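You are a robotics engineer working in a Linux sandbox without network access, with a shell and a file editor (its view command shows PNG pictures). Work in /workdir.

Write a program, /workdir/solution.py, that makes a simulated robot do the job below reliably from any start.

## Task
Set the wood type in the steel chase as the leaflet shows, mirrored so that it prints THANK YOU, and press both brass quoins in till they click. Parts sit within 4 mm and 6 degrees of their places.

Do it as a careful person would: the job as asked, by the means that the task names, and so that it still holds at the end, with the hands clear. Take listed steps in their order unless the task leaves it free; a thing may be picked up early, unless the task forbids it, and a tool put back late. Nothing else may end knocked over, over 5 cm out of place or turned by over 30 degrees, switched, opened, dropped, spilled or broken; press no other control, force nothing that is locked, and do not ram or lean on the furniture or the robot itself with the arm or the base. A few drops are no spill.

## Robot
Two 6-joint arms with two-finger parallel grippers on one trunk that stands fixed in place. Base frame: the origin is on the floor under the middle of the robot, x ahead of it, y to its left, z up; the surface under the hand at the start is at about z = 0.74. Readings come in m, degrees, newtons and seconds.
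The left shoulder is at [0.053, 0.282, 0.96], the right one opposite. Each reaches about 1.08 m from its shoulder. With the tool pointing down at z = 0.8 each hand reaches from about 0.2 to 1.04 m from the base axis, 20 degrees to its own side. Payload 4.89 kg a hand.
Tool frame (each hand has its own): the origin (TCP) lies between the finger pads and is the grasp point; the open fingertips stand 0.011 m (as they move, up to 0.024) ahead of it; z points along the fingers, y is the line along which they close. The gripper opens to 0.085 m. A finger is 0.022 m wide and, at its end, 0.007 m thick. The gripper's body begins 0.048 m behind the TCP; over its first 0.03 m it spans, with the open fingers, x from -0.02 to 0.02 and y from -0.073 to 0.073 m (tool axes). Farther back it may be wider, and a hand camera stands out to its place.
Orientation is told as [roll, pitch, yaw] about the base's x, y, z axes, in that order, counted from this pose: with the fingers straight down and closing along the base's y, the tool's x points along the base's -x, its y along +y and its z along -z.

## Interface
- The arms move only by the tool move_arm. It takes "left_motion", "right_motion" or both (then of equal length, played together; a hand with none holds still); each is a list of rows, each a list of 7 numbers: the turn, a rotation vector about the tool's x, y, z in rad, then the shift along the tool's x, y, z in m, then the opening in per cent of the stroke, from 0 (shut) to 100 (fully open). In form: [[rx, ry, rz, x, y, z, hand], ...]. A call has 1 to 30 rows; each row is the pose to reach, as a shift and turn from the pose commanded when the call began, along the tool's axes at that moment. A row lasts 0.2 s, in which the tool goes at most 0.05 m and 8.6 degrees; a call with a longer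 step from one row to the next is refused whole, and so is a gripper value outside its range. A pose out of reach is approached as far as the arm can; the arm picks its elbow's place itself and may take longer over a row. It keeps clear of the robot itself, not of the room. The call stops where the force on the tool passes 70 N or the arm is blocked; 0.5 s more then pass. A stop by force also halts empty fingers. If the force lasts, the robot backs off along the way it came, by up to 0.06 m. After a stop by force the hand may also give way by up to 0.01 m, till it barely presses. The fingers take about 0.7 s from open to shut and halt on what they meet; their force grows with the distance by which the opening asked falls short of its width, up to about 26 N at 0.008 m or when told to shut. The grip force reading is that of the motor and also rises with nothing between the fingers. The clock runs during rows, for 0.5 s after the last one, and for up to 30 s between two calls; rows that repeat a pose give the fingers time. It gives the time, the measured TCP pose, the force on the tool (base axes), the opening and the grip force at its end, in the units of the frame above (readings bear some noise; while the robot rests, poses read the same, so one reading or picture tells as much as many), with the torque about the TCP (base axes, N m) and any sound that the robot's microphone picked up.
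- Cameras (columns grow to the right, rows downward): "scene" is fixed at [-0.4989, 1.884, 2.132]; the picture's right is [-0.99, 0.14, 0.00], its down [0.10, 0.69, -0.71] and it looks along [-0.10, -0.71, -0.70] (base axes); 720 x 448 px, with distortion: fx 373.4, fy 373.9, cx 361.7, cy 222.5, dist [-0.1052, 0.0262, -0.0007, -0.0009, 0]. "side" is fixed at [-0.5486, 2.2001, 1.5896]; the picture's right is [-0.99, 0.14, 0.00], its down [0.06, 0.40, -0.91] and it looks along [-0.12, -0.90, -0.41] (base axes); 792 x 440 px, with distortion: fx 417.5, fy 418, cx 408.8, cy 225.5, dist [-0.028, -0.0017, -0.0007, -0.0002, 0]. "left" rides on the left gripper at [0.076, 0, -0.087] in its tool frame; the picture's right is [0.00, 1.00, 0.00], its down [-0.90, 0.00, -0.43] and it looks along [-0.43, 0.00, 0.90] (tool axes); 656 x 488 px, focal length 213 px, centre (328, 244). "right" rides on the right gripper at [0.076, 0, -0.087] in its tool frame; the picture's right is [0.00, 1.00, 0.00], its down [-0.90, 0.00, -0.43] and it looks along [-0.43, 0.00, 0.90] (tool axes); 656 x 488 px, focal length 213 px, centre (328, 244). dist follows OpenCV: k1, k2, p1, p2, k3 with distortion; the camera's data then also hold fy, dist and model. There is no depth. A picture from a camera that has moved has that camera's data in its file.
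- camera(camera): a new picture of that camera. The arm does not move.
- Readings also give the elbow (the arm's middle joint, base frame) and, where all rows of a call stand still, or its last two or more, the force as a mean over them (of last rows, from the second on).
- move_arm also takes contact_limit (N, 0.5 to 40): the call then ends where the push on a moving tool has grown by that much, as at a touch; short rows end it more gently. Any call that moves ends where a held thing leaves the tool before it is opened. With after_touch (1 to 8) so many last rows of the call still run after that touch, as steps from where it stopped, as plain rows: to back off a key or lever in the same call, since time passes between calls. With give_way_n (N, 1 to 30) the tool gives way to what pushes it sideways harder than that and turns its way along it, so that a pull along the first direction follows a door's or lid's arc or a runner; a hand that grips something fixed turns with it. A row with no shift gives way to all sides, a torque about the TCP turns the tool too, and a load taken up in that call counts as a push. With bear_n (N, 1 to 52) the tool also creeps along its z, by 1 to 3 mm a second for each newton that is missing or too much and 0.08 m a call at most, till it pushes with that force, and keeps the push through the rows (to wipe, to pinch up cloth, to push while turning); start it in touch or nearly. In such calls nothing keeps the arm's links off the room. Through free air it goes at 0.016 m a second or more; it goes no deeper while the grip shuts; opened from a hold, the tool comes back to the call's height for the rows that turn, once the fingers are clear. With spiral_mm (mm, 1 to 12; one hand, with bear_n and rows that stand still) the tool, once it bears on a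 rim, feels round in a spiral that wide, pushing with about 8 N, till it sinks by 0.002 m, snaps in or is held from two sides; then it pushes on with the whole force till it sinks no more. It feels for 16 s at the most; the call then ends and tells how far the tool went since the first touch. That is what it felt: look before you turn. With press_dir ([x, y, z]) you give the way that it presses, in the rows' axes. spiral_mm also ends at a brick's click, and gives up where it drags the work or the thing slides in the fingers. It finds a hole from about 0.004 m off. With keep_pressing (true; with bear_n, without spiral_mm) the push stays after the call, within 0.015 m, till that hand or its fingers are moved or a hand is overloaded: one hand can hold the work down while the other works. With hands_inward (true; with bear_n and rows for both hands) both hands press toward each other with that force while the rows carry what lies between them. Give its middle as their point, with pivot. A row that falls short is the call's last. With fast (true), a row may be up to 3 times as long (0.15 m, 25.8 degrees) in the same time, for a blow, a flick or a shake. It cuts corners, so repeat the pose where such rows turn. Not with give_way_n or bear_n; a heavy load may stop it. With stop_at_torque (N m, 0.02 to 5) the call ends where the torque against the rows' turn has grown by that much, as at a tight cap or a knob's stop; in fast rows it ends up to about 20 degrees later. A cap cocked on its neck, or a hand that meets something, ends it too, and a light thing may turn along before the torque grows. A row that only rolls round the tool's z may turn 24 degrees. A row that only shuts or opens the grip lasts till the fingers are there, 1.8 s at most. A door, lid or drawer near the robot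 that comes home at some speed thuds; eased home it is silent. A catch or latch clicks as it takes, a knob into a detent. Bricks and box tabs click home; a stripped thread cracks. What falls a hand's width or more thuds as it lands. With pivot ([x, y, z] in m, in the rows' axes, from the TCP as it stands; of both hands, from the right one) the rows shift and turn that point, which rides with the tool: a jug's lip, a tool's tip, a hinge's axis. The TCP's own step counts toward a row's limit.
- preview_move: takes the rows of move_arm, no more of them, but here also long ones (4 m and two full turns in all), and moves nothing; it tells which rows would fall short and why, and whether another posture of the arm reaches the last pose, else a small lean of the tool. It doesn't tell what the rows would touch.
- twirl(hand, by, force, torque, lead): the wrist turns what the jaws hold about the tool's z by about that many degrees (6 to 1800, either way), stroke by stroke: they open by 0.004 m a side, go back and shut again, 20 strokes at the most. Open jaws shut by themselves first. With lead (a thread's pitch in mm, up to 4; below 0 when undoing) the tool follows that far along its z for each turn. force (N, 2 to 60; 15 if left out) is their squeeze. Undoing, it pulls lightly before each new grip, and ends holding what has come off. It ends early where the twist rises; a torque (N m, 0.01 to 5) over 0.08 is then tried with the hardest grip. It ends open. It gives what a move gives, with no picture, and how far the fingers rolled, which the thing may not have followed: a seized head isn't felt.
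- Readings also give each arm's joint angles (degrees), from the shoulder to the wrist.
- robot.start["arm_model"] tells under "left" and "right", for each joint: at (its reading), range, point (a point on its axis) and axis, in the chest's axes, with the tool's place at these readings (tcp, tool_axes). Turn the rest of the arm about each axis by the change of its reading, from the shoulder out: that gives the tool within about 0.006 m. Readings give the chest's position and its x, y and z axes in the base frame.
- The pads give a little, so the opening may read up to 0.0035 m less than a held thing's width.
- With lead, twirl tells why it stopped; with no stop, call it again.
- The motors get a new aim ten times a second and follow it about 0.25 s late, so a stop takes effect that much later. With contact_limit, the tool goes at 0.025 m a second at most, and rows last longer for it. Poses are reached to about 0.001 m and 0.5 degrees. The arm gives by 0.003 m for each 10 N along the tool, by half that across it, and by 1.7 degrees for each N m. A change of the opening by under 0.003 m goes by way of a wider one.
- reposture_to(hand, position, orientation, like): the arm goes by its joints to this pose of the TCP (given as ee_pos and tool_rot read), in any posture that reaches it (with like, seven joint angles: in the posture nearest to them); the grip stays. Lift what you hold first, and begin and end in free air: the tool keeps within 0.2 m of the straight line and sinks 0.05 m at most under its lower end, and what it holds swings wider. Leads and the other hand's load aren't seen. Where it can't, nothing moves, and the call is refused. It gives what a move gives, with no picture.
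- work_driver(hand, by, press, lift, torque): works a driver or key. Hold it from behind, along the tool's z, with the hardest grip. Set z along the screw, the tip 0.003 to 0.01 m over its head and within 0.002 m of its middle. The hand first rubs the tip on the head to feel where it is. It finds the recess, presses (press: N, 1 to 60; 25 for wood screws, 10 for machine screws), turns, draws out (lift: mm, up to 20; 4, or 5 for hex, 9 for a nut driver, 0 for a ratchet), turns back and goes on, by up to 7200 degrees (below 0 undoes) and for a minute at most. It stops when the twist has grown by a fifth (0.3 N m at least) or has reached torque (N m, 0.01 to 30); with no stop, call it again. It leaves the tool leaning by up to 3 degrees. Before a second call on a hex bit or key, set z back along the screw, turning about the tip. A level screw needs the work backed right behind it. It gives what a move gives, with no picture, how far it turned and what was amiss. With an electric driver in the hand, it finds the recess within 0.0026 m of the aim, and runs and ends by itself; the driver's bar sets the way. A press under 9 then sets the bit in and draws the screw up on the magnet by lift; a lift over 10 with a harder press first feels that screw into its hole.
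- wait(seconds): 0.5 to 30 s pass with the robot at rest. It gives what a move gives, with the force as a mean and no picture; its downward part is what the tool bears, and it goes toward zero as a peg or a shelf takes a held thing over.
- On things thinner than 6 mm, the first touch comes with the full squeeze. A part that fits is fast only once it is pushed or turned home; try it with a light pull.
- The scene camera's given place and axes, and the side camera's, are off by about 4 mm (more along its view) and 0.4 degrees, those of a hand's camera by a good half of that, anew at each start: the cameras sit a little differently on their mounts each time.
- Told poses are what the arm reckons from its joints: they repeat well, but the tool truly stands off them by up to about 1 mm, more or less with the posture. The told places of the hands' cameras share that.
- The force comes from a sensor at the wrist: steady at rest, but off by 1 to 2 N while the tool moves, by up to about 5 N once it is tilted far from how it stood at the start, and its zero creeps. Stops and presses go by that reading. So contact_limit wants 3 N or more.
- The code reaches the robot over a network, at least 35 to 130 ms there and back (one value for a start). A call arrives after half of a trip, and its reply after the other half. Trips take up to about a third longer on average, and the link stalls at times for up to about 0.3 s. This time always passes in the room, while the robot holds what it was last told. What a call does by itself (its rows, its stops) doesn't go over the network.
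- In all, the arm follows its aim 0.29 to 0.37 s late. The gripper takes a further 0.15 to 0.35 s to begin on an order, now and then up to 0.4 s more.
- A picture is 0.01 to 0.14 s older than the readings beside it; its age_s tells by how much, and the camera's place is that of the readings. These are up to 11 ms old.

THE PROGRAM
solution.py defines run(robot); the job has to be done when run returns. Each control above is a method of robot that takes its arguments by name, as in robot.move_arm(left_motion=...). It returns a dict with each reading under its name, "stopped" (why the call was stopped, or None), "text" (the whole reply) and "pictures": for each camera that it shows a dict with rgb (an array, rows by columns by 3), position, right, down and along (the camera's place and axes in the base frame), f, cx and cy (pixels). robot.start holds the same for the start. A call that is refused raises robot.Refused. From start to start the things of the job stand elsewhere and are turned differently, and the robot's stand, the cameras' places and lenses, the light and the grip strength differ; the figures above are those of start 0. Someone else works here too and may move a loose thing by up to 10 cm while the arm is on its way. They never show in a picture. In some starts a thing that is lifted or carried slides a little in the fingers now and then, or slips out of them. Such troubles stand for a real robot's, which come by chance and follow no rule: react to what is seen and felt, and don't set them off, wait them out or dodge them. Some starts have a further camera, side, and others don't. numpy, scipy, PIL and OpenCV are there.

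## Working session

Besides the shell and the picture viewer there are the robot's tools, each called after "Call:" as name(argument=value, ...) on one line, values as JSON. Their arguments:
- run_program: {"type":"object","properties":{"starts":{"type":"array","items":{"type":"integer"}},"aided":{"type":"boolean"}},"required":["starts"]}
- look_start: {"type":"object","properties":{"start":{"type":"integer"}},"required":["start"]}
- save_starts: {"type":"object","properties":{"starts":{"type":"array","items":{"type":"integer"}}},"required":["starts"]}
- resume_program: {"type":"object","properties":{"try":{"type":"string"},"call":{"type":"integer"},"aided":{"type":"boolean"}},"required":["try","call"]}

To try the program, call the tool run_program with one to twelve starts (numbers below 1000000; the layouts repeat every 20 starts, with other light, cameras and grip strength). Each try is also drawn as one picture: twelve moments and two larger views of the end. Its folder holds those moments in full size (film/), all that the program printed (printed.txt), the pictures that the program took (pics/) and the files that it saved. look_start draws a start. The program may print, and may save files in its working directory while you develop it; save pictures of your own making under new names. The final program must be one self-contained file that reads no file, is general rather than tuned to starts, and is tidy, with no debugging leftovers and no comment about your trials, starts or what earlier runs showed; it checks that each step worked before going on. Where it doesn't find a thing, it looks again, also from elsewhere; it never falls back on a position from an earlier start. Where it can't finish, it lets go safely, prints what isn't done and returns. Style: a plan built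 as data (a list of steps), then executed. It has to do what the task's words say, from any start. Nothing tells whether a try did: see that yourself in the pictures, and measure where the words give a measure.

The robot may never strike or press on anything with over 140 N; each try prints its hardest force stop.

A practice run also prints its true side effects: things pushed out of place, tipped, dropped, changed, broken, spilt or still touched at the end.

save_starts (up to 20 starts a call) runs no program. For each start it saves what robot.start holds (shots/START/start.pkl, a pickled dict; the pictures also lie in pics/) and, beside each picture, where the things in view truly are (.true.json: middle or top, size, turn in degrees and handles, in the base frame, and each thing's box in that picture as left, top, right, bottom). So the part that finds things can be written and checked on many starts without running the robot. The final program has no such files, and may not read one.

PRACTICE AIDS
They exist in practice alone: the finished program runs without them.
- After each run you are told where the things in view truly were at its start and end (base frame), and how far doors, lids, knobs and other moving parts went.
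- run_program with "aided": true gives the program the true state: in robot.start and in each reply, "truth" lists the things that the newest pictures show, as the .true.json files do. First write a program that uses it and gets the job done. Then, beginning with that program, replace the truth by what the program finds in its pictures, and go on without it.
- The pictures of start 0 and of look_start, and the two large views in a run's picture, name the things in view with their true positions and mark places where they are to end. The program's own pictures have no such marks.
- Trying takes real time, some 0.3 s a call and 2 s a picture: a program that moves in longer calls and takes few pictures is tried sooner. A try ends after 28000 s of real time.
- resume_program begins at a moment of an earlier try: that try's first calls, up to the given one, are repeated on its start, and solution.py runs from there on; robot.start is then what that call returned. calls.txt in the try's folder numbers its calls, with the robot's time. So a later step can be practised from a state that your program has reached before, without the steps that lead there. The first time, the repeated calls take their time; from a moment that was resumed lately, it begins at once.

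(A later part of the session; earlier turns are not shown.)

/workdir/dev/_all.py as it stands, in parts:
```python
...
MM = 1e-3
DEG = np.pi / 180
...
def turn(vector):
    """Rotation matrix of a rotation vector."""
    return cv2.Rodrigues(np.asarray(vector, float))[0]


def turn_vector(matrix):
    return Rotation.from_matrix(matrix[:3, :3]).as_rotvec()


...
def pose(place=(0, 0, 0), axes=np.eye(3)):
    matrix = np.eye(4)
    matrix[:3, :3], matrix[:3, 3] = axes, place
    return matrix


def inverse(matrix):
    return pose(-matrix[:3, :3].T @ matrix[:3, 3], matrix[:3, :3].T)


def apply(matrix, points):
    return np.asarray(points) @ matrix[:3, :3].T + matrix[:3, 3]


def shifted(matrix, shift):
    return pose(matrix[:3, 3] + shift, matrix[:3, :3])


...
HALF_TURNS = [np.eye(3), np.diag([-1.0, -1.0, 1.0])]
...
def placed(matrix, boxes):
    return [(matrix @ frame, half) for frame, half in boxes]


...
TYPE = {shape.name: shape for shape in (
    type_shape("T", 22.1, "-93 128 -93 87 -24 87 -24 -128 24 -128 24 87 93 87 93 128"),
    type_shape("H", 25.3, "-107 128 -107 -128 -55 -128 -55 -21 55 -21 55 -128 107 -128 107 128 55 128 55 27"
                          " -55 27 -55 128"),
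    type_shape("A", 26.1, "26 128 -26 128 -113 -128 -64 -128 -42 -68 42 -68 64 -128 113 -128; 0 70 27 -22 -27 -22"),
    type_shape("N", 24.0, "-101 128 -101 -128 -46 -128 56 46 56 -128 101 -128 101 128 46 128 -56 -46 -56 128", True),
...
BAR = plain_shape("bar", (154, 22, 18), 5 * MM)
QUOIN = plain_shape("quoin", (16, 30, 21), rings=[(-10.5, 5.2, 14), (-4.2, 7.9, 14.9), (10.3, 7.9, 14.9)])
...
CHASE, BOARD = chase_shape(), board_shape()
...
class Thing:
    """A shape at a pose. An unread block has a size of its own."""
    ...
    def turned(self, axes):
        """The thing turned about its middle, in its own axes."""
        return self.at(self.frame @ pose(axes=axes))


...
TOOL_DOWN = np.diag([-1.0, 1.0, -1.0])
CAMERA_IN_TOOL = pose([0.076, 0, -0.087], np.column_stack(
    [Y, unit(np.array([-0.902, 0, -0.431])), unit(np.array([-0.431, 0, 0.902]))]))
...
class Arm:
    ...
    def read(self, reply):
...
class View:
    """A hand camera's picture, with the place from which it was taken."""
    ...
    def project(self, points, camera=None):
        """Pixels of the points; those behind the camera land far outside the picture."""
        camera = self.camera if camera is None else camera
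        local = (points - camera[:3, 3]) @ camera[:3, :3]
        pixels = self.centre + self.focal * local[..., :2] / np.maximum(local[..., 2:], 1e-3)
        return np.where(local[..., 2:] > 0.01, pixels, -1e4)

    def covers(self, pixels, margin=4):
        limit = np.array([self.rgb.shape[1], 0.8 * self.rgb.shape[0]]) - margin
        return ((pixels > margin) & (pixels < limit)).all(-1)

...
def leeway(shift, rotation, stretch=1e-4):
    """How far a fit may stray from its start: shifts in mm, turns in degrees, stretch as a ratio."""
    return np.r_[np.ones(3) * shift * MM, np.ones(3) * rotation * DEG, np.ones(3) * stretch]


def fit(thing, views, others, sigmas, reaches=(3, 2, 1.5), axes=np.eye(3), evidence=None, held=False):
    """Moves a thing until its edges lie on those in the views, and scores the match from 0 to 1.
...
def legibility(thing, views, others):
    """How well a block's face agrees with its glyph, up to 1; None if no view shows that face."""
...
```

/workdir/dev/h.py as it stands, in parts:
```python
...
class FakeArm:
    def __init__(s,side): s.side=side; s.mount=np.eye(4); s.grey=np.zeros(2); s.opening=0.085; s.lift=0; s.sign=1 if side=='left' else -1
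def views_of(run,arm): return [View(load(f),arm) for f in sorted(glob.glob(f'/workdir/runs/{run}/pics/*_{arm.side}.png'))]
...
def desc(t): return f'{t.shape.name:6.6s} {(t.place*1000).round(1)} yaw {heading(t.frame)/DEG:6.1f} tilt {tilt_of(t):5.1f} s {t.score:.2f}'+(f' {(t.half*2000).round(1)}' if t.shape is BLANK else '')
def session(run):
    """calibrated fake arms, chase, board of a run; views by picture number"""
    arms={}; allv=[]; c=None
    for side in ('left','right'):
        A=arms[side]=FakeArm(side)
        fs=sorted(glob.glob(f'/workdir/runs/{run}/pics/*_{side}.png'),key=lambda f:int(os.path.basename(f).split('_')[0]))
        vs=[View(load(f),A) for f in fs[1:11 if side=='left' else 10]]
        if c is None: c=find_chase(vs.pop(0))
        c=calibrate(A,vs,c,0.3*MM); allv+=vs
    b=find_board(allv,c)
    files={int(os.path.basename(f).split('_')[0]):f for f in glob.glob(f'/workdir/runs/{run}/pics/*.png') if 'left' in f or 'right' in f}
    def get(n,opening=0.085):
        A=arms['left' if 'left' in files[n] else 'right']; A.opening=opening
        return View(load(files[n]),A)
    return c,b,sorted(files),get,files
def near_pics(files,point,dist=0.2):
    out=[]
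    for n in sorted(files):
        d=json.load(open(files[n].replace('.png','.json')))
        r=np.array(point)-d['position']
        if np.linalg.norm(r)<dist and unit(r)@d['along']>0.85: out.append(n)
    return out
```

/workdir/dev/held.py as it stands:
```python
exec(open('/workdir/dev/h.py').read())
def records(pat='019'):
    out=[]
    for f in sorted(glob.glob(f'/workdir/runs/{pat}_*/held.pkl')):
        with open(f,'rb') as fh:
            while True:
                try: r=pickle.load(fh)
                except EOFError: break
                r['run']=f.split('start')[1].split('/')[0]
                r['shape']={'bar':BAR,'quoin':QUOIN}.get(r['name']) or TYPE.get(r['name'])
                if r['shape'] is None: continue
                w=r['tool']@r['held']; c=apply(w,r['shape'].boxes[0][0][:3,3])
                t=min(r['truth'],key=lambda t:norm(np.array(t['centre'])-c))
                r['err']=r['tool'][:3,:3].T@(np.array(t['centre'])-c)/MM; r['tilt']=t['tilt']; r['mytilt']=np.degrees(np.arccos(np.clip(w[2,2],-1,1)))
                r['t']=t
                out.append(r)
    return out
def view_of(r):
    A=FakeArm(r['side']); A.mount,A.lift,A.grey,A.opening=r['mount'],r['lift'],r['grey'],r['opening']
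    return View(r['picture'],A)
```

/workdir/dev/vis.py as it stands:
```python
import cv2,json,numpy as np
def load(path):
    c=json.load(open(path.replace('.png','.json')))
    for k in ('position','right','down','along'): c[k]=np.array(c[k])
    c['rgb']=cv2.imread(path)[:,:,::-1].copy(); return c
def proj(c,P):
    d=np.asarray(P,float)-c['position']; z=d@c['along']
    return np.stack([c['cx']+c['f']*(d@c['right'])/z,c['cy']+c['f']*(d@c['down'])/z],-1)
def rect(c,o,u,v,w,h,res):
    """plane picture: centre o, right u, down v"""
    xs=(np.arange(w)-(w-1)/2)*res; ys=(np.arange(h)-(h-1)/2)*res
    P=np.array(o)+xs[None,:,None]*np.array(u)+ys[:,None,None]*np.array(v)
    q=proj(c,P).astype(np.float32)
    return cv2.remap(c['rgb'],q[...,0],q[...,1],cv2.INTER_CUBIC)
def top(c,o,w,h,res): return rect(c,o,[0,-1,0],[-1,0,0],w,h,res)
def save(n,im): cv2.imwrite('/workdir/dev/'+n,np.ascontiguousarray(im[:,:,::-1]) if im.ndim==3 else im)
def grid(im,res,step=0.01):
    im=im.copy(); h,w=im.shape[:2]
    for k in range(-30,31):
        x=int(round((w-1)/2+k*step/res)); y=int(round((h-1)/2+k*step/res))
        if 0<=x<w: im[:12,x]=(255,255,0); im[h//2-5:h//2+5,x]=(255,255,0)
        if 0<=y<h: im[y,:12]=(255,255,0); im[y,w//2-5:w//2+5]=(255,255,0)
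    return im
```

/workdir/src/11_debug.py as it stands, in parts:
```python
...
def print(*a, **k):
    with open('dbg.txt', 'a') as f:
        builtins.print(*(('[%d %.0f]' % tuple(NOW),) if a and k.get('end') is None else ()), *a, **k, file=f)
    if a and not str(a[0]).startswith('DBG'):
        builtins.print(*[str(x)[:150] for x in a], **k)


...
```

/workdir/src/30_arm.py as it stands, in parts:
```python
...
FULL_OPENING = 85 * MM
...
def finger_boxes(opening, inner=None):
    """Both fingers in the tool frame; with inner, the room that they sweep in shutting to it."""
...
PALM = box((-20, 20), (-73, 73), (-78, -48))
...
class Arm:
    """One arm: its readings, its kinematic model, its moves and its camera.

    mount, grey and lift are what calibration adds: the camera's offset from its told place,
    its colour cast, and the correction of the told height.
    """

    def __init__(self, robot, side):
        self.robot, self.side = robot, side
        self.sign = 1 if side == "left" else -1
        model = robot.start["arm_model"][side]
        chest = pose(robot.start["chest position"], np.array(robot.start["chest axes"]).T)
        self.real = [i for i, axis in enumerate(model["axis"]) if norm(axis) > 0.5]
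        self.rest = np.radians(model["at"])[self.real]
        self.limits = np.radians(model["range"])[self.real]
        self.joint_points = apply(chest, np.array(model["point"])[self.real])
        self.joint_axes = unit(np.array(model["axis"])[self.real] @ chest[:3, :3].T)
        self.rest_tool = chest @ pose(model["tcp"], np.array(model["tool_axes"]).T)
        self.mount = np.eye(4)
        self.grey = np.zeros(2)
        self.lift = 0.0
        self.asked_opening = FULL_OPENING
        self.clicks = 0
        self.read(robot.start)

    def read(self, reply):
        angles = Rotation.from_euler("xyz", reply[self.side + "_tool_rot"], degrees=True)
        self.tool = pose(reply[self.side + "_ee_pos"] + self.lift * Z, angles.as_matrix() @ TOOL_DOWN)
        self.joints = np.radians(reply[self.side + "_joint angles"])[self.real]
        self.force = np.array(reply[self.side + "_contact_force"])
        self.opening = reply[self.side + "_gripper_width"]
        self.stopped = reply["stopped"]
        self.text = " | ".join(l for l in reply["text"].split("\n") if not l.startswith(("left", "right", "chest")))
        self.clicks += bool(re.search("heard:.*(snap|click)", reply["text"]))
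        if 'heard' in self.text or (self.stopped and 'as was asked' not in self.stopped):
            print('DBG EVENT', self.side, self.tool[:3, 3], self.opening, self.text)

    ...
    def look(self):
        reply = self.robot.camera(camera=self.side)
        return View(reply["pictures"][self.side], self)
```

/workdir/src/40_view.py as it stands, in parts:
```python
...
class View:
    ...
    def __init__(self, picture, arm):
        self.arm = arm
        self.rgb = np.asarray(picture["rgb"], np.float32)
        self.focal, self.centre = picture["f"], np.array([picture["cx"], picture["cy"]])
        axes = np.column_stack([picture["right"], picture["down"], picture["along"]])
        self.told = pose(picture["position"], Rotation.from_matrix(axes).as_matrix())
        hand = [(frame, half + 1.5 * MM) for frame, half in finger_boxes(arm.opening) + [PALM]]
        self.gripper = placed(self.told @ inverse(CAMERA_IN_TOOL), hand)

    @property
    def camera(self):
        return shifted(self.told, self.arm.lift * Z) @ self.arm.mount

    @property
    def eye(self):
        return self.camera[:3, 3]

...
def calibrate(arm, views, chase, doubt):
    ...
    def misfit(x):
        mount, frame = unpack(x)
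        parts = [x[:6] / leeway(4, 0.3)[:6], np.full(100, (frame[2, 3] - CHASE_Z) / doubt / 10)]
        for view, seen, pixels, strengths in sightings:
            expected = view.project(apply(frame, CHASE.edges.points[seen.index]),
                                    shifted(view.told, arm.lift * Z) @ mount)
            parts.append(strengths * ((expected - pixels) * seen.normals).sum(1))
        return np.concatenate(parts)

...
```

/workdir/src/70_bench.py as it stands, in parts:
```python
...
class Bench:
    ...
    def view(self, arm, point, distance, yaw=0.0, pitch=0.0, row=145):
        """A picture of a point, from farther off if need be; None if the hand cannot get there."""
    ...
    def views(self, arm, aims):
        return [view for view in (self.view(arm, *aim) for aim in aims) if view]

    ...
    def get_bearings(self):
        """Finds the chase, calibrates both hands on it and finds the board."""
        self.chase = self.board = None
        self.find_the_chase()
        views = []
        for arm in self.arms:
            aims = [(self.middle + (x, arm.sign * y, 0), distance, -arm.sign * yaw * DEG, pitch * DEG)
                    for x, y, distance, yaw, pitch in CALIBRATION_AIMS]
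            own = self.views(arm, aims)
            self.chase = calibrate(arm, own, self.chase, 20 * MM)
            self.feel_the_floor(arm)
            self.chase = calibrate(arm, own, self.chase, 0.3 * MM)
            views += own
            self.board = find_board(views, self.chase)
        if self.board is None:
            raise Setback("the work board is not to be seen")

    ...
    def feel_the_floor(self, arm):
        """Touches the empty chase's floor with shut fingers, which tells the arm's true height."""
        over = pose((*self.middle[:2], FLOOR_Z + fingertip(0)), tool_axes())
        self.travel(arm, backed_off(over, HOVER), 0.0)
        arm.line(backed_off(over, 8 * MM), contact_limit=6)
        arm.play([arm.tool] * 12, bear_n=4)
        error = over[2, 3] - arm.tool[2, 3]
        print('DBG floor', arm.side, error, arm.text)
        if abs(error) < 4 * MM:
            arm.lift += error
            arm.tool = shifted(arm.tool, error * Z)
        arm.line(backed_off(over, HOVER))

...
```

View /workdir/dev/o.png

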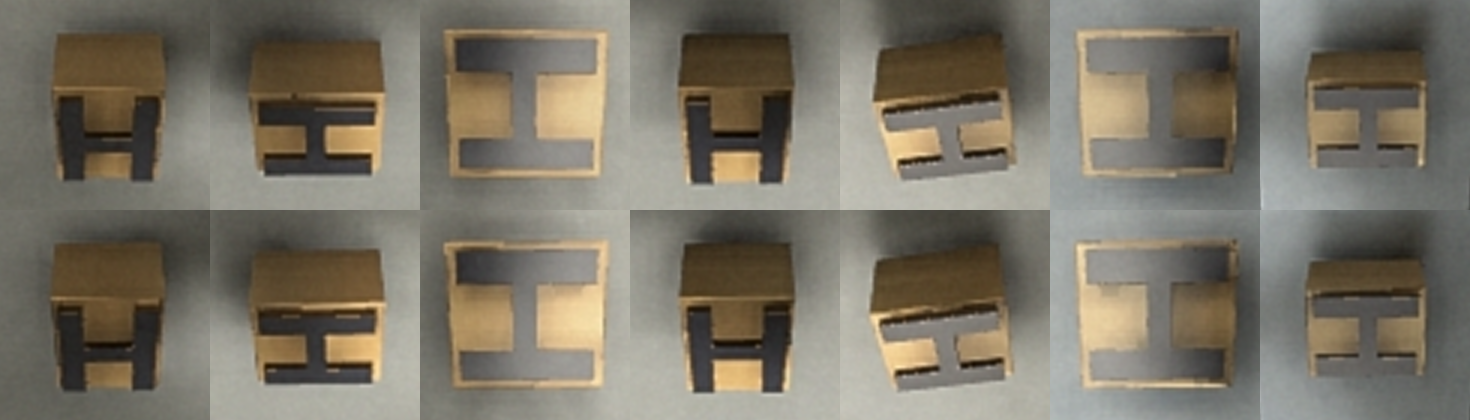

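```bash
cd /workdir; for r in 017_start34 019_start36; do grep -E "DBG (found|plan|pick) H " runs/$r/dbg.txt | cut -c1-130; done; cat dev/truth.py | head -30; ls shots | head -30
```

```text
[111 108] DBG found H      [411.2 -84.8 750. ] yaw -111.8 up [0. 0. 1.] s 0.86 False
[174 195] DBG found H      [411.9 -84.8 750.1] yaw   67.5 up [-0.  0.  1.] s 0.71 False
[174 195] DBG plan H      [411.9 -84.8 750.1] yaw   67.5 up [-0.  0.  1.] s 0.71 True left [[-1.0, 0.0, -0.0, -0.001], [0.0, 1.0, 
[180 200] DBG pick H      [411.8 -84.7 750. ] yaw   67.3 up [0. 0. 1.] s 0.76 True [-0.1  0.1 -0.1]
[111 104] DBG found H      [ 593.2 -267.5  759. ] yaw  -12.2 up [ 0. -0.  1.] s 0.84 False
[185 195] DBG found H      [ 593.6 -267.3  759.1] yaw  167.5 up [-0.  0.  1.] s 0.83 False
[185 195] DBG plan H      [ 593.6 -267.3  759.1] yaw  167.5 up [-0.  0.  1.] s 0.83 True right [[-1.0, 0.0, -0.0, -0.001], [0.0, 1
[191 199] DBG pick H      [ 593.2 -267.4  759. ] yaw  167.3 up [0. 0. 1.] s 0.83 True [-0.3 -0.  -0.1]
import json,glob,pickle
def truth(s):
    out=[]
    for f in sorted(glob.glob(f'/workdir/shots/{s}/pics/*.true.json')):
        for t in json.load(open(f))['things']:
            if not any(o['name']==t['name'] and o['centre']==t['centre'] for o in out): out.append(t)
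    return out
if __name__=='__main__':
    for s in range(20):
        d=pickle.load(open(f'/workdir/shots/{s}/start.pkl','rb'))
        print('---',s,d['left_ee_pos'],d['right_ee_pos'],d['chest position'],list(d['pictures']),d['pictures']['left']['f'],d['pictures']['right']['f'])
        if s<6:
          for t in sorted(truth(s),key=lambda t:t['name']): print('   ',t['name'],t['centre'],t['size'],t['yaw'],t['tilt'],t['foot_top_z'])
        else:
          print('    ',len(truth(s)),[(t['centre'],t['yaw']) for t in truth(s) if 'greeting' in t['name']], ''.join(sorted(t['name'].split()[1][0] for t in truth(s) if 'letter' in t['name'])), sum('flower' in t['name'] for t in truth(s)), set(t['tilt'] for t in truth(s)))
0
1
10
11
12
13
14
15
16
17
18
19
2
3
4
5
6
7
8
9
```

```bash
cd /workdir; cat > dev/t10.py <<'EOF'
exec(open('/workdir/dev/h.py').read())
out={}
for d in sorted(glob.glob('/workdir/runs/01[79]_*')):
    run=os.path.basename(d)
    L=[l for l in open(d+'/dbg.txt') if 'DBG pick H ' in l]
    if not L: continue
    m=re.search(r'\[\s*([-\d.]+)\s+([-\d.]+)\s+([-\d.]+)\s*\] yaw\s+([-\d.]+)',L[-1].split('H ',1)[1]); P=np.array([float(x) for x in m.groups()[:3]])*MM; yaw=float(m.group(4))
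    if run in('017_start34','019_start36'): yaw+=180
    c,b,ns,get,files=session(run)
    H=Thing(TYPE['H'],pose(P,turn(yaw*DEG*Z)))
    rows=[]
    for n in near_pics(files,P,0.26):
        v=get(n)
        f=fit(H,[v],[],leeway(2,1))
        if f.score<0.5 or not v.covers(v.project(P)): continue
        rows.append((n,v.rgb.astype(np.uint8),v.camera,v.focal,v.centre,v.arm.side))
    out[run]=(H.frame,rows); print(run,len(rows),flush=True)
pickle.dump(out,open('/workdir/dev/H.pkl','wb'))
EOF
python3 dev/t10.py 2>&1 | tr '\n' ';'
cat > dev/t11.py <<'EOF'
exec(open('/workdir/dev/h.py').read())
D=pickle.load(open('/workdir/dev/H.pkl','rb'))
def mk(r):
    n,rgb,cam,f,c,side=r
    return View(dict(rgb=rgb,f=f,cx=c[0],cy=c[1],right=cam[:3,0],down=cam[:3,1],along=cam[:3,2],position=cam[:3,3]),FakeArm(side))
if __name__=='__main__':
  for run,(fr,rows) in D.items():
    H=Thing(TYPE['H'],fr); a=[];b=[]
    for r in rows[:12]:
        v=mk(r); fs=[fit(t,[v],[],leeway((1,1,0.1),(0.1,0.1,1))) for t in (H,H.turned(HALF_TURNS[1]))]
        ls=[legibility(f,[v],[]) for f in fs]
        a.append(fs[0].score-fs[1].score); b.append(0 if None in ls else ls[0]-ls[1])
    print(run,'edge %.1f leg %.1f'%(np.mean(a)*100,np.mean(b)*100),(np.array(a)*100).round(0),(np.array(b)*100).round(0))
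EOF
python3 dev/t11.py
```

```text
017_start1 0;017_start24 8;017_start25 16;017_start27 10;017_start30 3;017_start31 8;017_start33 7;017_start34 8;017_start37 1;017_start38 10;017_start8 15;019_start24 9;019_start30 8;019_start32 12;019_start33 9;019_start35 30;019_start36 10;019_start37 0;019_start39 11;017_start1 edge nan leg nan [] []
017_start24 edge 2.6 leg -0.1 [ 1.  3.  2.  6.  3. -2.  5.  3.] [-0.  1.  1. -1. -0. -1.  0. -1.]
017_start25 edge 2.4 leg -0.0 [ 2.  2.  3.  2.  4.  2.  2. -0.  1.  2.  3.  6.] [-0. -0. -0.  0.  0. -1. -0.  0.  1.  0. -0.  0.]
017_start27 edge 2.3 leg 0.9 [ 2.  1.  2.  3.  2.  6. -0. -1.  5.  3.] [ 2.  2.  2.  2.  3.  0. -1. -1. -0. -0.]
017_start30 edge 3.5 leg 2.6 [-0.  5.  5.] [-7.  8.  8.]
017_start31 edge 2.5 leg 2.9 [ 3. -2.  3.  4.  1.  2.  5.  3.] [ 4. -1.  4.  3.  2.  3.  4.  4.]
017_start33 edge 2.6 leg 0.3 [ 2. -1.  7.  1.  2.  5.  2.] [-2. -2.  2.  1.  1.  1.  0.]
017_start34 edge 1.3 leg -0.1 [ 0.  1.  2. -2.  3.  1.  4.  2.] [ 1.  0. -2. -6.  2.  1. -2.  4.]
017_start37 edge 2.0 leg -8.0 [2.] [-8.]
017_start38 edge 2.4 leg 0.0 [ 1.  2. -1.  3.  4.  4. -2.  4.  5.  4.] [-2. -0. -0.  1. -1.  1. -1.  3.  1. -1.]
017_start8 edge 1.1 leg 2.8 [ 2. -0.  2.  1.  1.  0. -0. -1. -1.  3.  4.  1.] [5. 3. 5. 2. 2. 0. 0. 2. 0. 4. 6. 3.]
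019_start24 edge 2.6 leg -0.4 [ 1.  4.  3.  6.  1. -2.  6.  3.  2.] [ 0.  1.  1. -0. -0. -1. -0. -0. -4.]
019_start30 edge 3.5 leg 0.1 [3. 3. 6. 3. 3. 6. 3. 1.] [  5.  -3.   0.   3.   6.   2.   0. -13.]
019_start32 edge 2.5 leg 1.8 [0. 2. 0. 2. 0. 3. 5. 2. 2. 6. 4. 5.] [0. 3. 0. 2. 0. 2. 2. 5. 0. 0. 1. 7.]
019_start33 edge 2.3 leg 0.0 [ 1.  1. -1.  5.  3.  2.  5.  2.  3.] [-0. -1. -2.  2.  2.  0.  1.  1. -3.]
019_start35 edge 2.1 leg 3.9 [-1.  4.  3.  2.  2.  4.  3. -2.  3.  4.  2.  2.] [ 2.  5.  4.  5.  5.  6.  2. -1.  4.  3.  7.  5.]
019_start36 edge 2.0 leg 0.2 [ 1.  0.  2.  2.  6. -1. -0.  5.  4.  1.] [-1. -1.  1. -1. -2. -1.  0.  0.  1.  5.]
019_start37 edge nan leg nan [] []
019_start39 edge 2.4 leg 0.5 [ 2.  1.  1.  2.  3.  5.  3. -1.  3.  3.  3.] [ 0.  0.  1.  3.  3.  1.  0. -0. -1. -1. -0.]
numpy/_core/fromnumeric.py:3860: RuntimeWarning: Mean of empty slice.
  return _methods._mean(a, axis=axis, dtype=dtype,
numpy/_core/_methods.py:144: RuntimeWarning: invalid value encountered in scalar divide
  ret = ret.dtype.type(ret / rcount)
```

```bash
cd /workdir; grep -E "^\[(4[6-9][0-9]|5[0-9][0-9]|6[0-5][0-9]) " runs/019_start33/dbg.txt | grep -v -E "DBG (form|held|slid|lowered)" | cut -c1-260 | head -80
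```

```text
[460 498] DBG closed 0.03 0.03000000365897129 [ 0.3 -0.8  0.3] [-0.6 -0.4  0.5]
[464 504] DBG EVENT left [0.5   0.057 0.827] 0.0 t: 503.7 | stopped in row 3 (left hand): the held thing left the tool; the commanded pose is now the measured one
[464 504] Setback at 'set the O': the part slipped out of the fingers
[482 523] DBG found O      [495.5  62.3 774.3] yaw  -60.8 up [ 0. -0.  1.] s 0.84 True
[482 523] DBG found unread [498.9  51.4 754. ] yaw   14.0 up [ 0.14 -0.39  0.91] s 0.50 False
[482 523] DBG found flower [497.7  56.8 755.7] yaw -154.3 up [ 0.43 -0.86  0.29] s 0.70 False
[485 529] DBG chase chase  [538.9  48.6 764.9] yaw  -89.9 up [0. 0. 1.] s 0.76 False
[485 529] DBG STEP set the O
[485 529] DBG plan O      [495.5  62.3 774.3] yaw  -60.8 up [ 0. -0.  1.] s 0.84 True left [[-1.0, 0.0, -0.0, 0.0], [0.0, 1.0, -0.0, 0.0], [0.0, 0.0, -1.0, 0.027], [0.0, 0.0, 0.0, 1.0]] 0.04200006528322245 None
[491 534] DBG pick O      [495.4  62.4 775. ] yaw  -60.4 up [ 0. -0.  1.] s 0.93 True [-0.2  0.1  0.7]
[491 534] DBG latest 0.93
[496 540] DBG closed 0.03 0.030000065283222452 [-0.2 -0.3  0.4] [-0.4 -0.2  1. ]
[501 542] DBG chase chase  [539.3  48.4 764.9] yaw  -89.6 up [0. 0. 1.] s 0.81 False
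[516 555] DBG chase chase  [539.2  48.4 765. ] yaw  -89.7 up [0. 0. 1.] s 0.79 False
[516 555] DBG STEP set the U
[516 555] DBG plan U      [348.6 -48.6 750.1] yaw   94.7 up [0. 0. 1.] s 0.83 True right [[-1.0, 0.0, -0.0, -0.001], [0.0, 1.0, -0.0, 0.0], [0.0, 0.0, -1.0, 0.027], [0.0, 0.0, 0.0, 1.0]] 0.04199996977349939 None
[524 564] DBG pick U      [348.6 -49.  750. ] yaw   95.1 up [ 0. -0.  1.] s 0.86 True [ 0.  -0.5 -0.1]
[524 564] DBG latest 0.8
[527 569] DBG closed 0.03 0.029999969773499384 [ 0.4 -0.6 -0.3] [-0.2 -0.7  0.6]
[533 576] DBG chase chase  [539.2  49.  765. ] yaw  -89.9 up [0. 0. 1.] s 0.77 False
[548 590] DBG chase chase  [539.2  49.1 764.8] yaw  -89.8 up [ 0. -0.  1.] s 0.80 False
[548 590] DBG STEP set the flower
[548 590] Setback at 'set the flower': the fingers find no room at the flower
[551 596] DBG chase chase  [538.9  49.  765. ] yaw  -89.8 up [0. 0. 1.] s 0.73 False
[551 596] DBG STEP set the flower
[551 596] Setback at 'set the flower': the fingers find no room at the flower
[554 600] DBG chase chase  [538.8  48.9 765.1] yaw  -89.8 up [0. 0. 1.] s 0.71 False
[554 600] DBG STEP set the flower
[554 600] Setback at 'set the flower': the fingers find no room at the flower
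[557 604] DBG chase chase  [539.   49.1 765.3] yaw  -89.7 up [0. 0. 1.] s 0.68 False
[613 642] DBG found E      [ 658.9 -174.1  759.1] yaw   85.9 up [-0. -0.  1.] s 0.82 True
[613 642] DBG found flower [699.9 -71.4 759. ] yaw  -56.5 up [ 0. -0.  1.] s 0.87 True
[613 642] DBG found L      [579.  275.8 759.2] yaw  -85.4 up [-0.  0.  1.] s 0.88 True
[613 642] DBG found quoin  [425.3 191.  748. ] yaw  123.5 up [1. 0. 0.] s 0.80 False
[613 642] DBG found quoin  [ 589.2 -166.7  759.5] yaw   90.4 up [-0. -0.  1.] s 0.72 False
[613 642] DBG STEP set the flower
[613 642] DBG plan flower [699.9 -71.4 759. ] yaw  -56.5 up [ 0. -0.  1.] s 0.87 True right [[-1.0, 0.0, -0.0, -0.003], [0.0, 1.0, -0.0, 0.0], [0.0, 0.0, -1.0, 0.027], [0.0, 0.0, 0.0, 1.0]] 0.042000004935548195 None
[621 655] DBG pick flower [700.5 -70.4 759. ] yaw  -55.9 up [-0. -0.  1.] s 0.46 True [ 0.6  1.  -0. ]
[621 655] DBG latest 0.02
[621 655] Setback at 'set the flower': the flower is not where it was
[624 659] DBG chase chase  [538.9  49.3 765.3] yaw  -89.7 up [0. 0. 1.] s 0.72 False
[624 659] DBG STEP set the flower
[640 679] DBG found flower [668.2 -18.5 759.1] yaw  125.7 up [-0. -0.  1.] s 0.81 True
[640 679] DBG plan flower [668.2 -18.5 759.1] yaw  125.7 up [-0. -0.  1.] s 0.81 True right [[-1.0, 0.0, -0.0, -0.003], [0.0, 1.0, -0.0, 0.0], [0.0, 0.0, -1.0, 0.027], [0.0, 0.0, 0.0, 1.0]] 0.04200000928171703 None
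[646 683] DBG pick flower [667.6 -18.9 759. ] yaw  126.3 up [ 0. -0.  1.] s 0.88 True [-0.6 -0.4 -0.1]
[646 683] DBG latest 0.9
[651 689] DBG closed 0.03 0.030000009281717033 [0.2 0.3 0.2] [ 0.  -1.1  0.7]
[657 697] DBG chase chase  [539.4  49.6 765.3] yaw  -89.7 up [0. 0. 1.] s 0.84 False
```

```bash
cd /workdir; cat > dev/t12.py <<'EOF'
exec(open('/workdir/dev/h.py').read())
for s in range(20):
    d=pickle.load(open(f'/workdir/shots/{s}/start.pkl','rb')); o=[]
    for side in ('left','right'):
        T=pose(d[side+'_ee_pos'],Rotation.from_euler('xyz',d[side+'_tool_rot'],degrees=True).as_matrix()@TOOL_DOWN)
        p=d['pictures'][side]; C=pose(p['position'],np.column_stack([p['right'],p['down'],p['along']]))
        l=inverse(T)@C
        o+=[((l[:3,3]-CAMERA_IN_TOOL[:3,3])/MM).round(1),(turn_vector(l@inverse(CAMERA_IN_TOOL))/DEG).round(2),round(p['f'],1)]
    print(s,*o,d['chest position'])
print(d.keys(), p.keys())
EOF
python3 dev/t12.py; grep -h -B1 "left the tool" runs/01[679]_*/dbg.txt | grep -v "^--" | cut -c1-110
```

```text
0 [-0.7 -0.1 -0. ] [0.09 0.05 0.06] 212.9 [-1.  -0.2  0.5] [0.04 0.04 0.06] 212.9 [0.0001, 0.0, 0.9599]
1 [-0.  -0.7  0.2] [-0.01  0.05  0.01] 212.9 [ 0.6 -0.8  0.8] [ 0.01 -0.04  0.02] 212.9 [0.0002, -0.0001, 0.9599]
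2 [-0.  -0.4  0.5] [ 0.    0.14 -0.02] 212.9 [ 0.5 -0.5  0.6] [-0.01  0.16  0.  ] 212.9 [0.0, -0.0001, 0.9602]
3 [-0.6 -0.5  0.2] [0.01 0.04 0.01] 212.9 [-0.5 -0.9  1. ] [-0.01  0.08  0.01] 212.9 [0.0, 0.0, 0.96]
4 [-0.8 -0.1 -0.1] [-0.    0.12 -0.05] 212.9 [-1.   0.   0.6] [-0.    0.07 -0.07] 212.9 [-0.0001, 0.0, 0.9599]
5 [-0.7  0.2  0.2] [-0.13  0.06  0.04] 212.9 [-1.2  0.4  0.2] [-0.06  0.07  0.05] 212.9 [-0.0, 0.0001, 0.9601]
6 [-0.8 -0.3  0.3] [ 0.    0.07 -0.05] 212.9 [-1.2 -0.1  0.9] [0.03 0.07 0.02] 212.9 [0.0, -0.0002, 0.9599]
7 [-0.3 -0.4  0.3] [0.12 0.02 0.01] 212.9 [-0.1 -0.7  0.7] [0.05 0.05 0.08] 212.9 [-0.0, -0.0001, 0.96]
8 [-0.1  0.4  0.2] [ 0.03 -0.07  0.1 ] 212.9 [0.3 0.9 1.1] [ 0.01 -0.03  0.05] 212.9 [-0.0, 0.0001, 0.9599]
9 [-0.3  0.5  0.6] [0.02 0.02 0.05] 212.9 [-0.6  1.3  0.9] [0.05 0.01 0.09] 212.9 [-0.0001, 0.0001, 0.96]
10 [-0.5  0.3 -0.3] [ 0.01 -0.    0.01] 212.9 [-1.2  0.1  0.4] [0.02 0.01 0.08] 212.9 [0.0001, 0.0001, 0.9601]
11 [ 0.1 -0.1  0.2] [-0.09  0.   -0.03] 212.9 [0.5 0.1 0.8] [-0.13 -0.02  0.05] 212.9 [-0.0, 0.0001, 0.96]
12 [-0.   0.4  0.1] [-0.04  0.16  0.02] 212.9 [-0.   1.   0.8] [-0.05  0.13 -0.  ] 212.9 [-0.0001, -0.0, 0.96]
13 [-0.  -0.2  0.4] [ 0.02  0.01 -0.08] 212.9 [ 0.2 -0.7  0.9] [ 0.03 -0.01 -0.04] 212.9 [-0.0, -0.0002, 0.96]
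14 [0.1 0.3 0.4] [-0.08  0.07 -0.12] 212.9 [0.3 0.6 1.2] [-0.11  0.03 -0.14] 212.9 [-0.0, 0.0001, 0.9601]
15 [-0.4 -0.5  0.4] [-0.08  0.04 -0.01] 212.9 [-0.1 -1.1  1. ] [-0.12 -0.02  0.02] 212.9 [-0.0, -0.0002, 0.96]
16 [-0.6  0.4  0.2] [-0.03  0.12  0.02] 212.9 [-1.5  0.4  0.9] [-0.02  0.19  0.01] 212.9 [0.0, 0.0001, 0.96]
17 [-0.7  0.2  0.4] [ 0.03 -0.01  0.04] 212.9 [-1.7  0.   1.1] [0.03 0.03 0.01] 212.9 [-0.0, 0.0001, 0.9599]
18 [-0.   0.4  0.2] [-0.03 -0.03 -0.  ] 212.9 [0.1 1.4 0.7] [-0.01 -0.01  0.04] 212.9 [0.0001, 0.0001, 0.9602]
19 [-0.6 -0.3  0.3] [0.1  0.16 0.05] 212.9 [-0.1 -1.   0.8] [0.08 0.12 0.05] 212.9 [0.0001, 0.0001, 0.96]
dict_keys(['stopped', 'text', 't', 'left_ee_pos', 'left_tool_rot', 'left_contact_force', 'left_ft_torque', 'left_gripper_width', 'left_grasp_force', 'left_joint angles', 'left_elbow', 'right_ee_pos', 'right_tool_rot', 'right_contact_force', 'right_ft_torque', 'right_gripper_width', 'right_grasp_force', 'right_joint angles', 'right_elbow', 'chest position', 'chest axes', 'pictures', 'arm_model']) dict_keys(['position', 'right', 'down', 'along', 'f', 'cx', 'cy', 'age_s', 'rgb'])
[506 545] DBG closed 0.03 0.029999986997070557 [ 0.4 -0.2 -0.4] [ 0.  -0.2  0.7]
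[508 548] DBG EVENT left [0.602 0.126 0.825] 0.0 t: 547.7 | stopped in row 9 (left hand): the held thing left 
[344 423] DBG closed 0.03 0.030000012809945176 [-1.  -0.4  0.2] [ 1.   0.2 -0.3]
[346 426] DBG EVENT right [ 0.513 -0.054  0.825] 0.0 t: 426.5 | stopped in row 11 (right hand): the held thing
[121 133] DBG closed 0.022 0.022000013974553482 [0.4 0.5 0.2] [-0.3  0.2  0.3]
[124 141] DBG EVENT left [ 0.539 -0.001  0.816] 0.0 t: 140.6 | stopped in row 8 (left hand): the held thing le
[515 633] DBG closed 0.03 0.029999962492156914 [0.4 0.3 0.4] [0.2 0.8 0.9]
[517 636] DBG EVENT left [0.495 0.049 0.825] 0.0 t: 635.6 | stopped in row 8 (left hand): the held thing left 
[412 482] DBG closed 0.03 0.029999996128967803 [0.2 0.3 0.2] [-0.6 -0.1  1.2]
[414 486] DBG EVENT left [0.601 0.164 0.825] 0.0 t: 485.5 | stopped in row 14 (left hand): the held thing left
[147 169] DBG closed 0.0221 0.02200014383063134 [0.2 0.2 0.3] [ 0.6  0.4 -0.5]
[149 173] DBG EVENT left [0.528 0.011 0.825] 0.0 t: 173.4 | stopped in row 19 (left hand): the held thing left
[662 831] DBG closed 0.0299 0.030000010011854743 [-1.1 -0.3  1.1] [-0.5 -0.6  0.8]
[664 835] DBG EVENT right [ 0.42  -0.119  0.789] 0.0 t: 835.1 | stopped in row 17 (right hand): the held thing
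[185 207] DBG closed 0.03 0.029999993860175524 [ 0.4 -0.1  0.2] [ 0.3 -0.7  0. ]
[187 211] DBG EVENT right [ 0.577 -0.078  0.825] 0.0 t: 211.0 | stopped in row 15 (right hand): the held thing
[592 676] DBG closed 0.03 0.029999980910562114 [ 0.  0. -0.] [-0.2 -1.4  1.9]
[594 679] DBG EVENT left [0.395 0.057 0.851] 0.0 t: 678.9 | stopped in row 10 (left hand): the held thing left
[642 734] DBG closed 0.03 0.030000002459121773 [ 0.7 -0.8  0.3] [-0.8 -0.5  0.7]
[645 740] DBG EVENT right [0.607 0.017 0.826] 0.0 t: 739.5 | stopped in row 1 (right hand): the held thing lef
[460 498] DBG closed 0.03 0.03000000365897129 [ 0.3 -0.8  0.3] [-0.6 -0.4  0.5]
[464 504] DBG EVENT left [0.5   0.057 0.827] 0.0 t: 503.7 | stopped in row 3 (left hand): the held thing left 
[479 498] DBG closed 0.0301 0.029999982425790092 [ 0.1 -0.2 -0.7] [ 0.  -0.1  0.2]
[482 503] DBG EVENT right [0.468 0.027 0.825] 0.0 t: 503.0 | stopped in row 20 (right hand): the held thing le
[331 372] DBG closed 0.0299 0.02999999688140594 [ 0.5 -0.1  0.4] [0.3 0.1 0. ]
[334 376] DBG EVENT left [0.555 0.051 0.826] 0.0 t: 376.4 | stopped in row 16 (left hand): the held thing left
[572 652] DBG closed 0.0299 0.02999998998499868 [-0.2  0.1  0.2] [-0.3  0.5 -0.1]
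[575 656] DBG EVENT right [ 0.433 -0.008  0.825] 0.0 t: 655.9 | stopped in row 14 (right hand): the held thing
[556 617] DBG closed 0.03 0.02999998962743162 [0.5 0.5 0.9] [0.9 0.3 0.7]
[559 620] DBG EVENT left [0.543 0.224 0.825] 0.0 t: 619.6 | stopped in row 8 (left hand): the held thing left 
```

```bash
cd /workdir; cp -r src src_v19; python3 - <<'EOF'
import re
def sub(f,a,b,n=1):
    s=open(f).read(); assert s.count(a)>=1,(f,a); open(f,'w').write(s.replace(a,b) if n==0 else s.replace(a,b,n))
f='src/30_arm.py'
sub(f,'''    mount, grey and lift are what calibration adds: the camera's offset from its told place,
    its colour cast, and the correction of the told height.
''','''    Calibration adds lift, the correction of the told height; camera_shift, which makes the camera's
    told place agree with the tool's; mount, the camera's offset from there; and grey, its colour cast.
''')
sub(f,'''        self.mount = np.eye(4)
        self.grey = np.zeros(2)
        self.lift = 0.0
        self.asked_opening = FULL_OPENING
        self.clicks = 0
''','''        self.lift, self.camera_shift, self.mount, self.grey = 0.0, np.zeros(3), np.eye(4), np.zeros(2)
        self.asked_opening = FULL_OPENING
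        self.sounds = Counter()
''')
sub(f,'''        self.clicks += bool(re.search("heard:.*(snap|click)", reply["text"]))
''','''        self.sounds.update(re.findall("snap|pop", " ".join(re.findall("heard:.*", reply["text"]))))
''')
sub(f,'''        reply = self.robot.camera(camera=self.side)
''','''        reply = self.robot.camera(camera=self.side)
        self.read(reply)
''')
f='src/40_view.py'
sub(f,'''        hand = [(frame, half + 1.5 * MM) for frame, half in finger_boxes(arm.opening) + [PALM]]
        self.gripper = placed(self.told @ inverse(CAMERA_IN_TOOL), hand)

    @property
    def camera(self):
        return shifted(self.told, self.arm.lift * Z) @ self.arm.mount
''','''        self.mismatch = (arm.tool @ CAMERA_IN_TOOL - self.told)[:3, 3]
        hand = [(frame, half + 1.5 * MM) for frame, half in finger_boxes(arm.opening) + [PALM]]
        self.gripper = placed(self.camera_on(inverse(CAMERA_IN_TOOL)), hand)

    def camera_on(self, mount):
        return shifted(self.told, self.arm.camera_shift) @ mount

    @property
    def camera(self):
        return self.camera_on(self.arm.mount)
''')
sub(f,'''            expected = view.project(apply(frame, CHASE.edges.points[seen.index]),
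                                    shifted(view.told, arm.lift * Z) @ mount)
''','''            expected = view.project(apply(frame, CHASE.edges.points[seen.index]), view.camera_on(mount))
''')
f='src/70_bench.py'
sub(f,'''            own = self.views(arm, aims)
''','''            own = self.views(arm, aims)
            arm.camera_shift = sum((view.mismatch / len(own) for view in own), np.zeros(3))
''')
sub(f,'''            arm.lift += error
''','''            arm.lift += error
            arm.camera_shift += error * Z
''')
f='dev/h.py'
sub(f,"s.lift=0;","s.lift=0; s.camera_shift=np.zeros(3); s.tool=np.eye(4);")
sub(f,"def session(run):","def session(run,shifts=None):")
sub(f,"        A=arms[side]=FakeArm(side)\n        fs=","        A=arms[side]=FakeArm(side)\n        if shifts: A.camera_shift=shifts[side]\n        fs=")
sub(f,"    return c,b,sorted(files),get,files","    get.arms=arms\n    return c,b,sorted(files),get,files")
EOF
cat > dev/t13.py <<'EOF'
exec(open('/workdir/dev/held.py').read())
R=records(); out=[]
print(R[0]['t'])
for run in sorted({r['run'] for r in R}):
    rr=[r for r in R if r['run']==run]
    sh={side:np.mean([(r['tool']@CAMERA_IN_TOOL)[:3,3]-r['picture']['position'] for r in rr if r['side']==side],axis=0) for side in ('left','right')}
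    c,b,ns,get,files=session('019_start'+run,sh)
    print(run,desc(c),[t['centre'] for r in rr[:1] for t in r['truth'] if 'chase' in t['name']],[((A.mount[:3,3]/MM).round(1),(turn_vector(A.mount)/DEG).round(2)) for A in get.arms.values()],flush=True)
    for r in rr:
        A=get.arms[r['side']]; r['mount'],r['shift'],r['grey']=A.mount,A.camera_shift,A.grey; r.pop('shape')
        out.append(r)
pickle.dump(out,open('/workdir/dev/held2.pkl','wb'))
EOF
python3 dev/t13.py
```

```text
{'name': 'spacing bar', 'centre': [0.697, 0.005, 0.758], 'size': [0.154, 0.022, 0.018], 'yaw': -87.0, 'tilt': 0, 'foot_top_z': [0.749, 0.767]}
24 chase  [539.1   0.4 764. ] yaw  -90.0 tilt   0.0 s 1.00 [[0.539, 0.0, 0.756]] [(array([ 0.5, -1.3, -4.2]), array([-0.03,  0.19,  0.09])), (array([-1.1,  0.8, -0.8]), array([ 0.06,  0.17, -0.22]))]
30 chase  [538.9 -99.5 764.4] yaw  -89.9 tilt   0.0 s 1.00 [[0.539, -0.1, 0.756]] [(array([ 1.4, -1.2, -1.8]), array([-0.18,  0.14, -0.29])), (array([1.2, 1. , 2. ]), array([-0.01, -0.01, -0.22]))]
32 chase  [539.   -0.  764.4] yaw  -90.1 tilt   0.0 s 1.00 [[0.539, 0.0, 0.756]] [(array([0.2, 0.7, 0.9]), array([-0.08,  0.1 ,  0.21])), (array([ 0.8, -0.5, -0.3]), array([-0.2 , -0.03,  0.02]))]
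33 chase  [538.3  50.6 765. ] yaw  -90.0 tilt   0.0 s 1.00 [[0.539, 0.05, 0.756]] [(array([ 2.7, -0.4, -1.7]), array([-0.1 ,  0.11,  0.09])), (array([3. , 1.5, 3.4]), array([-0.06, -0.36,  0.27]))]
35 chase  [539.1   0.9 764.8] yaw  -90.0 tilt   0.0 s 1.00 [[0.539, 0.0, 0.756]] [(array([ 0.3, -0.6, -1. ]), array([ 0.07, -0.31, -0.11])), (array([0.1, 3.1, 4. ]), array([ 0.05, -0.31,  0.1 ]))]
36 chase  [539.1   0.2 764.5] yaw  -90.0 tilt   0.0 s 1.00 [[0.539, 0.0, 0.756]] [(array([-1.7,  0.4,  0.6]), array([0.01, 0.21, 0.03])), (array([ 1.5,  1.1, -0.6]), array([0.01, 0.08, 0.09]))]
37 chase  [539.1  -0.3 764.5] yaw  -90.0 tilt   0.0 s 1.00 [[0.539, 0.0, 0.756]] [(array([ 1.4,  2.2, -2.1]), array([-0.3 ,  0.17, -0.04])), (array([ 1.1, -1. , -5.4]), array([-0.09, -0.36, -0.15]))]
39 chase  [539.1  -0.4 764.8] yaw  -90.1 tilt   0.0 s 1.00 [[0.539, 0.0, 0.756]] [(array([1.1, 3. , 7.3]), array([ 0.33, -0.05, -0.28])), (array([ 2.5, -1.7,  5.2]), array([0.01, 0.08, 0.01]))]
```

```bash
cd /workdir; cat > dev/t14.py <<'EOF'
exec(open('/workdir/dev/h.py').read())
R=pickle.load(open('/workdir/dev/held2.pkl','rb'))
def view_of(r):
    A=FakeArm(r['side']); A.mount,A.camera_shift,A.grey,A.opening=r['mount'],r['shift'],r['grey'],r['opening']
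    return View(r['picture'],A)
cases=[]
for a,b in zip(R,R[1:]):
    if a['tag']=='closed' and b['tag']=='held':
        shape={'bar':BAR,'quoin':QUOIN}.get(b['name']) or TYPE[b['name']]
        prior=Thing(shape,b['tool']@shifted(b['held'],a['err']*MM))
        true=b['tool']@shifted(b['held'],b['err']*MM)
        cases.append((b,view_of(b),prior,true))
print(len(cases))
def ev(name,fn,show=False):
    E=[];S=[]
    for b,v,prior,true in cases:
        f=fn(b,v,prior); E.append(b['tool'][:3,:3].T@(f.place-true[:3,3])/MM); S.append(f.score)
    E=np.array(E); k=np.array([c[0]['name'] not in('bar','quoin') for c in cases]); q=np.array([c[0]['name']=='quoin' for c in cases])
    print(f'{name:22s} type mean',E[k].mean(0),'rms',np.sqrt((E[k]**2).mean(0)),'max',np.abs(E[k]).max(0),'| quoin',E[q].mean(0),np.sqrt((E[q]**2).mean(0)),np.abs(E[q]).max(0),'| bar',np.abs(E[~k&~q]).max(0),'min score %.2f'%min(S))
ev('prior',lambda b,v,p:p)
for sx,sy,sz in ((2,1,0.2),(0.3,1,0.3),(0.3,1,0.6),(0.2,1,0.6),(0.1,1,0.6),(0.1,1,0.3),(0.1,0.1,0.3),(0.05,0.1,0.2)):
    ev(str((sx,sy,sz)),lambda b,v,p:fit(p,[v],[],leeway((sx,sy,sz),(0.1,0.2,0.2)),(4,3,2,1.5),b['tool'][:3,:3],held=True))
EOF
python3 dev/t14.py
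```

```text
104
prior                  type mean [ 0.06  0.06 -0.54] rms [0.61 0.45 0.93] max [1.85 1.03 3.5 ] | quoin [ 0.06  0.07 -0.07] [0.65 0.58 0.74] [1.5  1.49 1.42] | bar [1.61 1.27 0.8 ] min score 0.00
(2, 1, 0.2)            type mean [-0.06  0.14 -0.54] rms [0.72 0.39 0.92] max [1.78 0.87 3.41] | quoin [ 0.42 -0.02 -0.07] [0.7  0.32 0.73] [1.67 0.62 1.41] | bar [0.71 0.97 0.75] min score 0.48
(0.3, 1, 0.3)          type mean [-0.03  0.14 -0.59] rms [0.57 0.39 0.88] max [1.62 0.86 3.45] | quoin [ 0.13 -0.11 -0.  ] [0.51 0.38 0.65] [1.14 0.67 1.31] | bar [1.57 0.98 0.67] min score 0.35
(0.3, 1, 0.6)          type mean [ 0.    0.14 -0.64] rms [0.55 0.39 0.85] max [1.51 0.86 2.71] | quoin [ 0.12 -0.11  0.16] [0.54 0.37 0.58] [1.28 0.67 1.2 ] | bar [1.58 0.98 0.95] min score 0.32
(0.2, 1, 0.6)          type mean [ 0.03  0.14 -0.68] rms [0.57 0.39 0.92] max [1.64 0.86 3.36] | quoin [ 0.09 -0.11  0.15] [0.59 0.37 0.63] [1.38 0.72 1.27] | bar [1.6  0.99 0.95] min score 0.34
(0.1, 1, 0.6)          type mean [ 0.05  0.14 -0.71] rms [0.59 0.39 0.99] max [1.78 0.86 3.82] | quoin [ 0.07 -0.11  0.16] [0.63 0.36 0.65] [1.47 0.72 1.28] | bar [1.61 0.99 0.95] min score 0.36
(0.1, 1, 0.3)          type mean [ 0.04  0.14 -0.64] rms [0.59 0.39 0.92] max [1.74 0.86 3.57] | quoin [ 0.06 -0.14 -0.03] [0.62 0.4  0.7 ] [1.44 0.86 1.31] | bar [1.61 0.98 0.67] min score 0.31
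(0.1, 0.1, 0.3)        type mean [ 0.04  0.07 -0.65] rms [0.59 0.43 0.93] max [1.74 0.97 3.61] | quoin [ 0.06  0.07 -0.03] [0.62 0.57 0.68] [1.44 1.48 1.31] | bar [1.61 1.12 0.69] min score 0.28
(0.05, 0.1, 0.2)       type mean [ 0.05  0.07 -0.6 ] rms [0.6  0.43 0.95] max [1.82 0.98 3.53] | quoin [ 0.06  0.07 -0.06] [0.64 0.57 0.72] [1.49 1.48 1.36] | bar [1.61 1.12 0.77] min score 0.22
```

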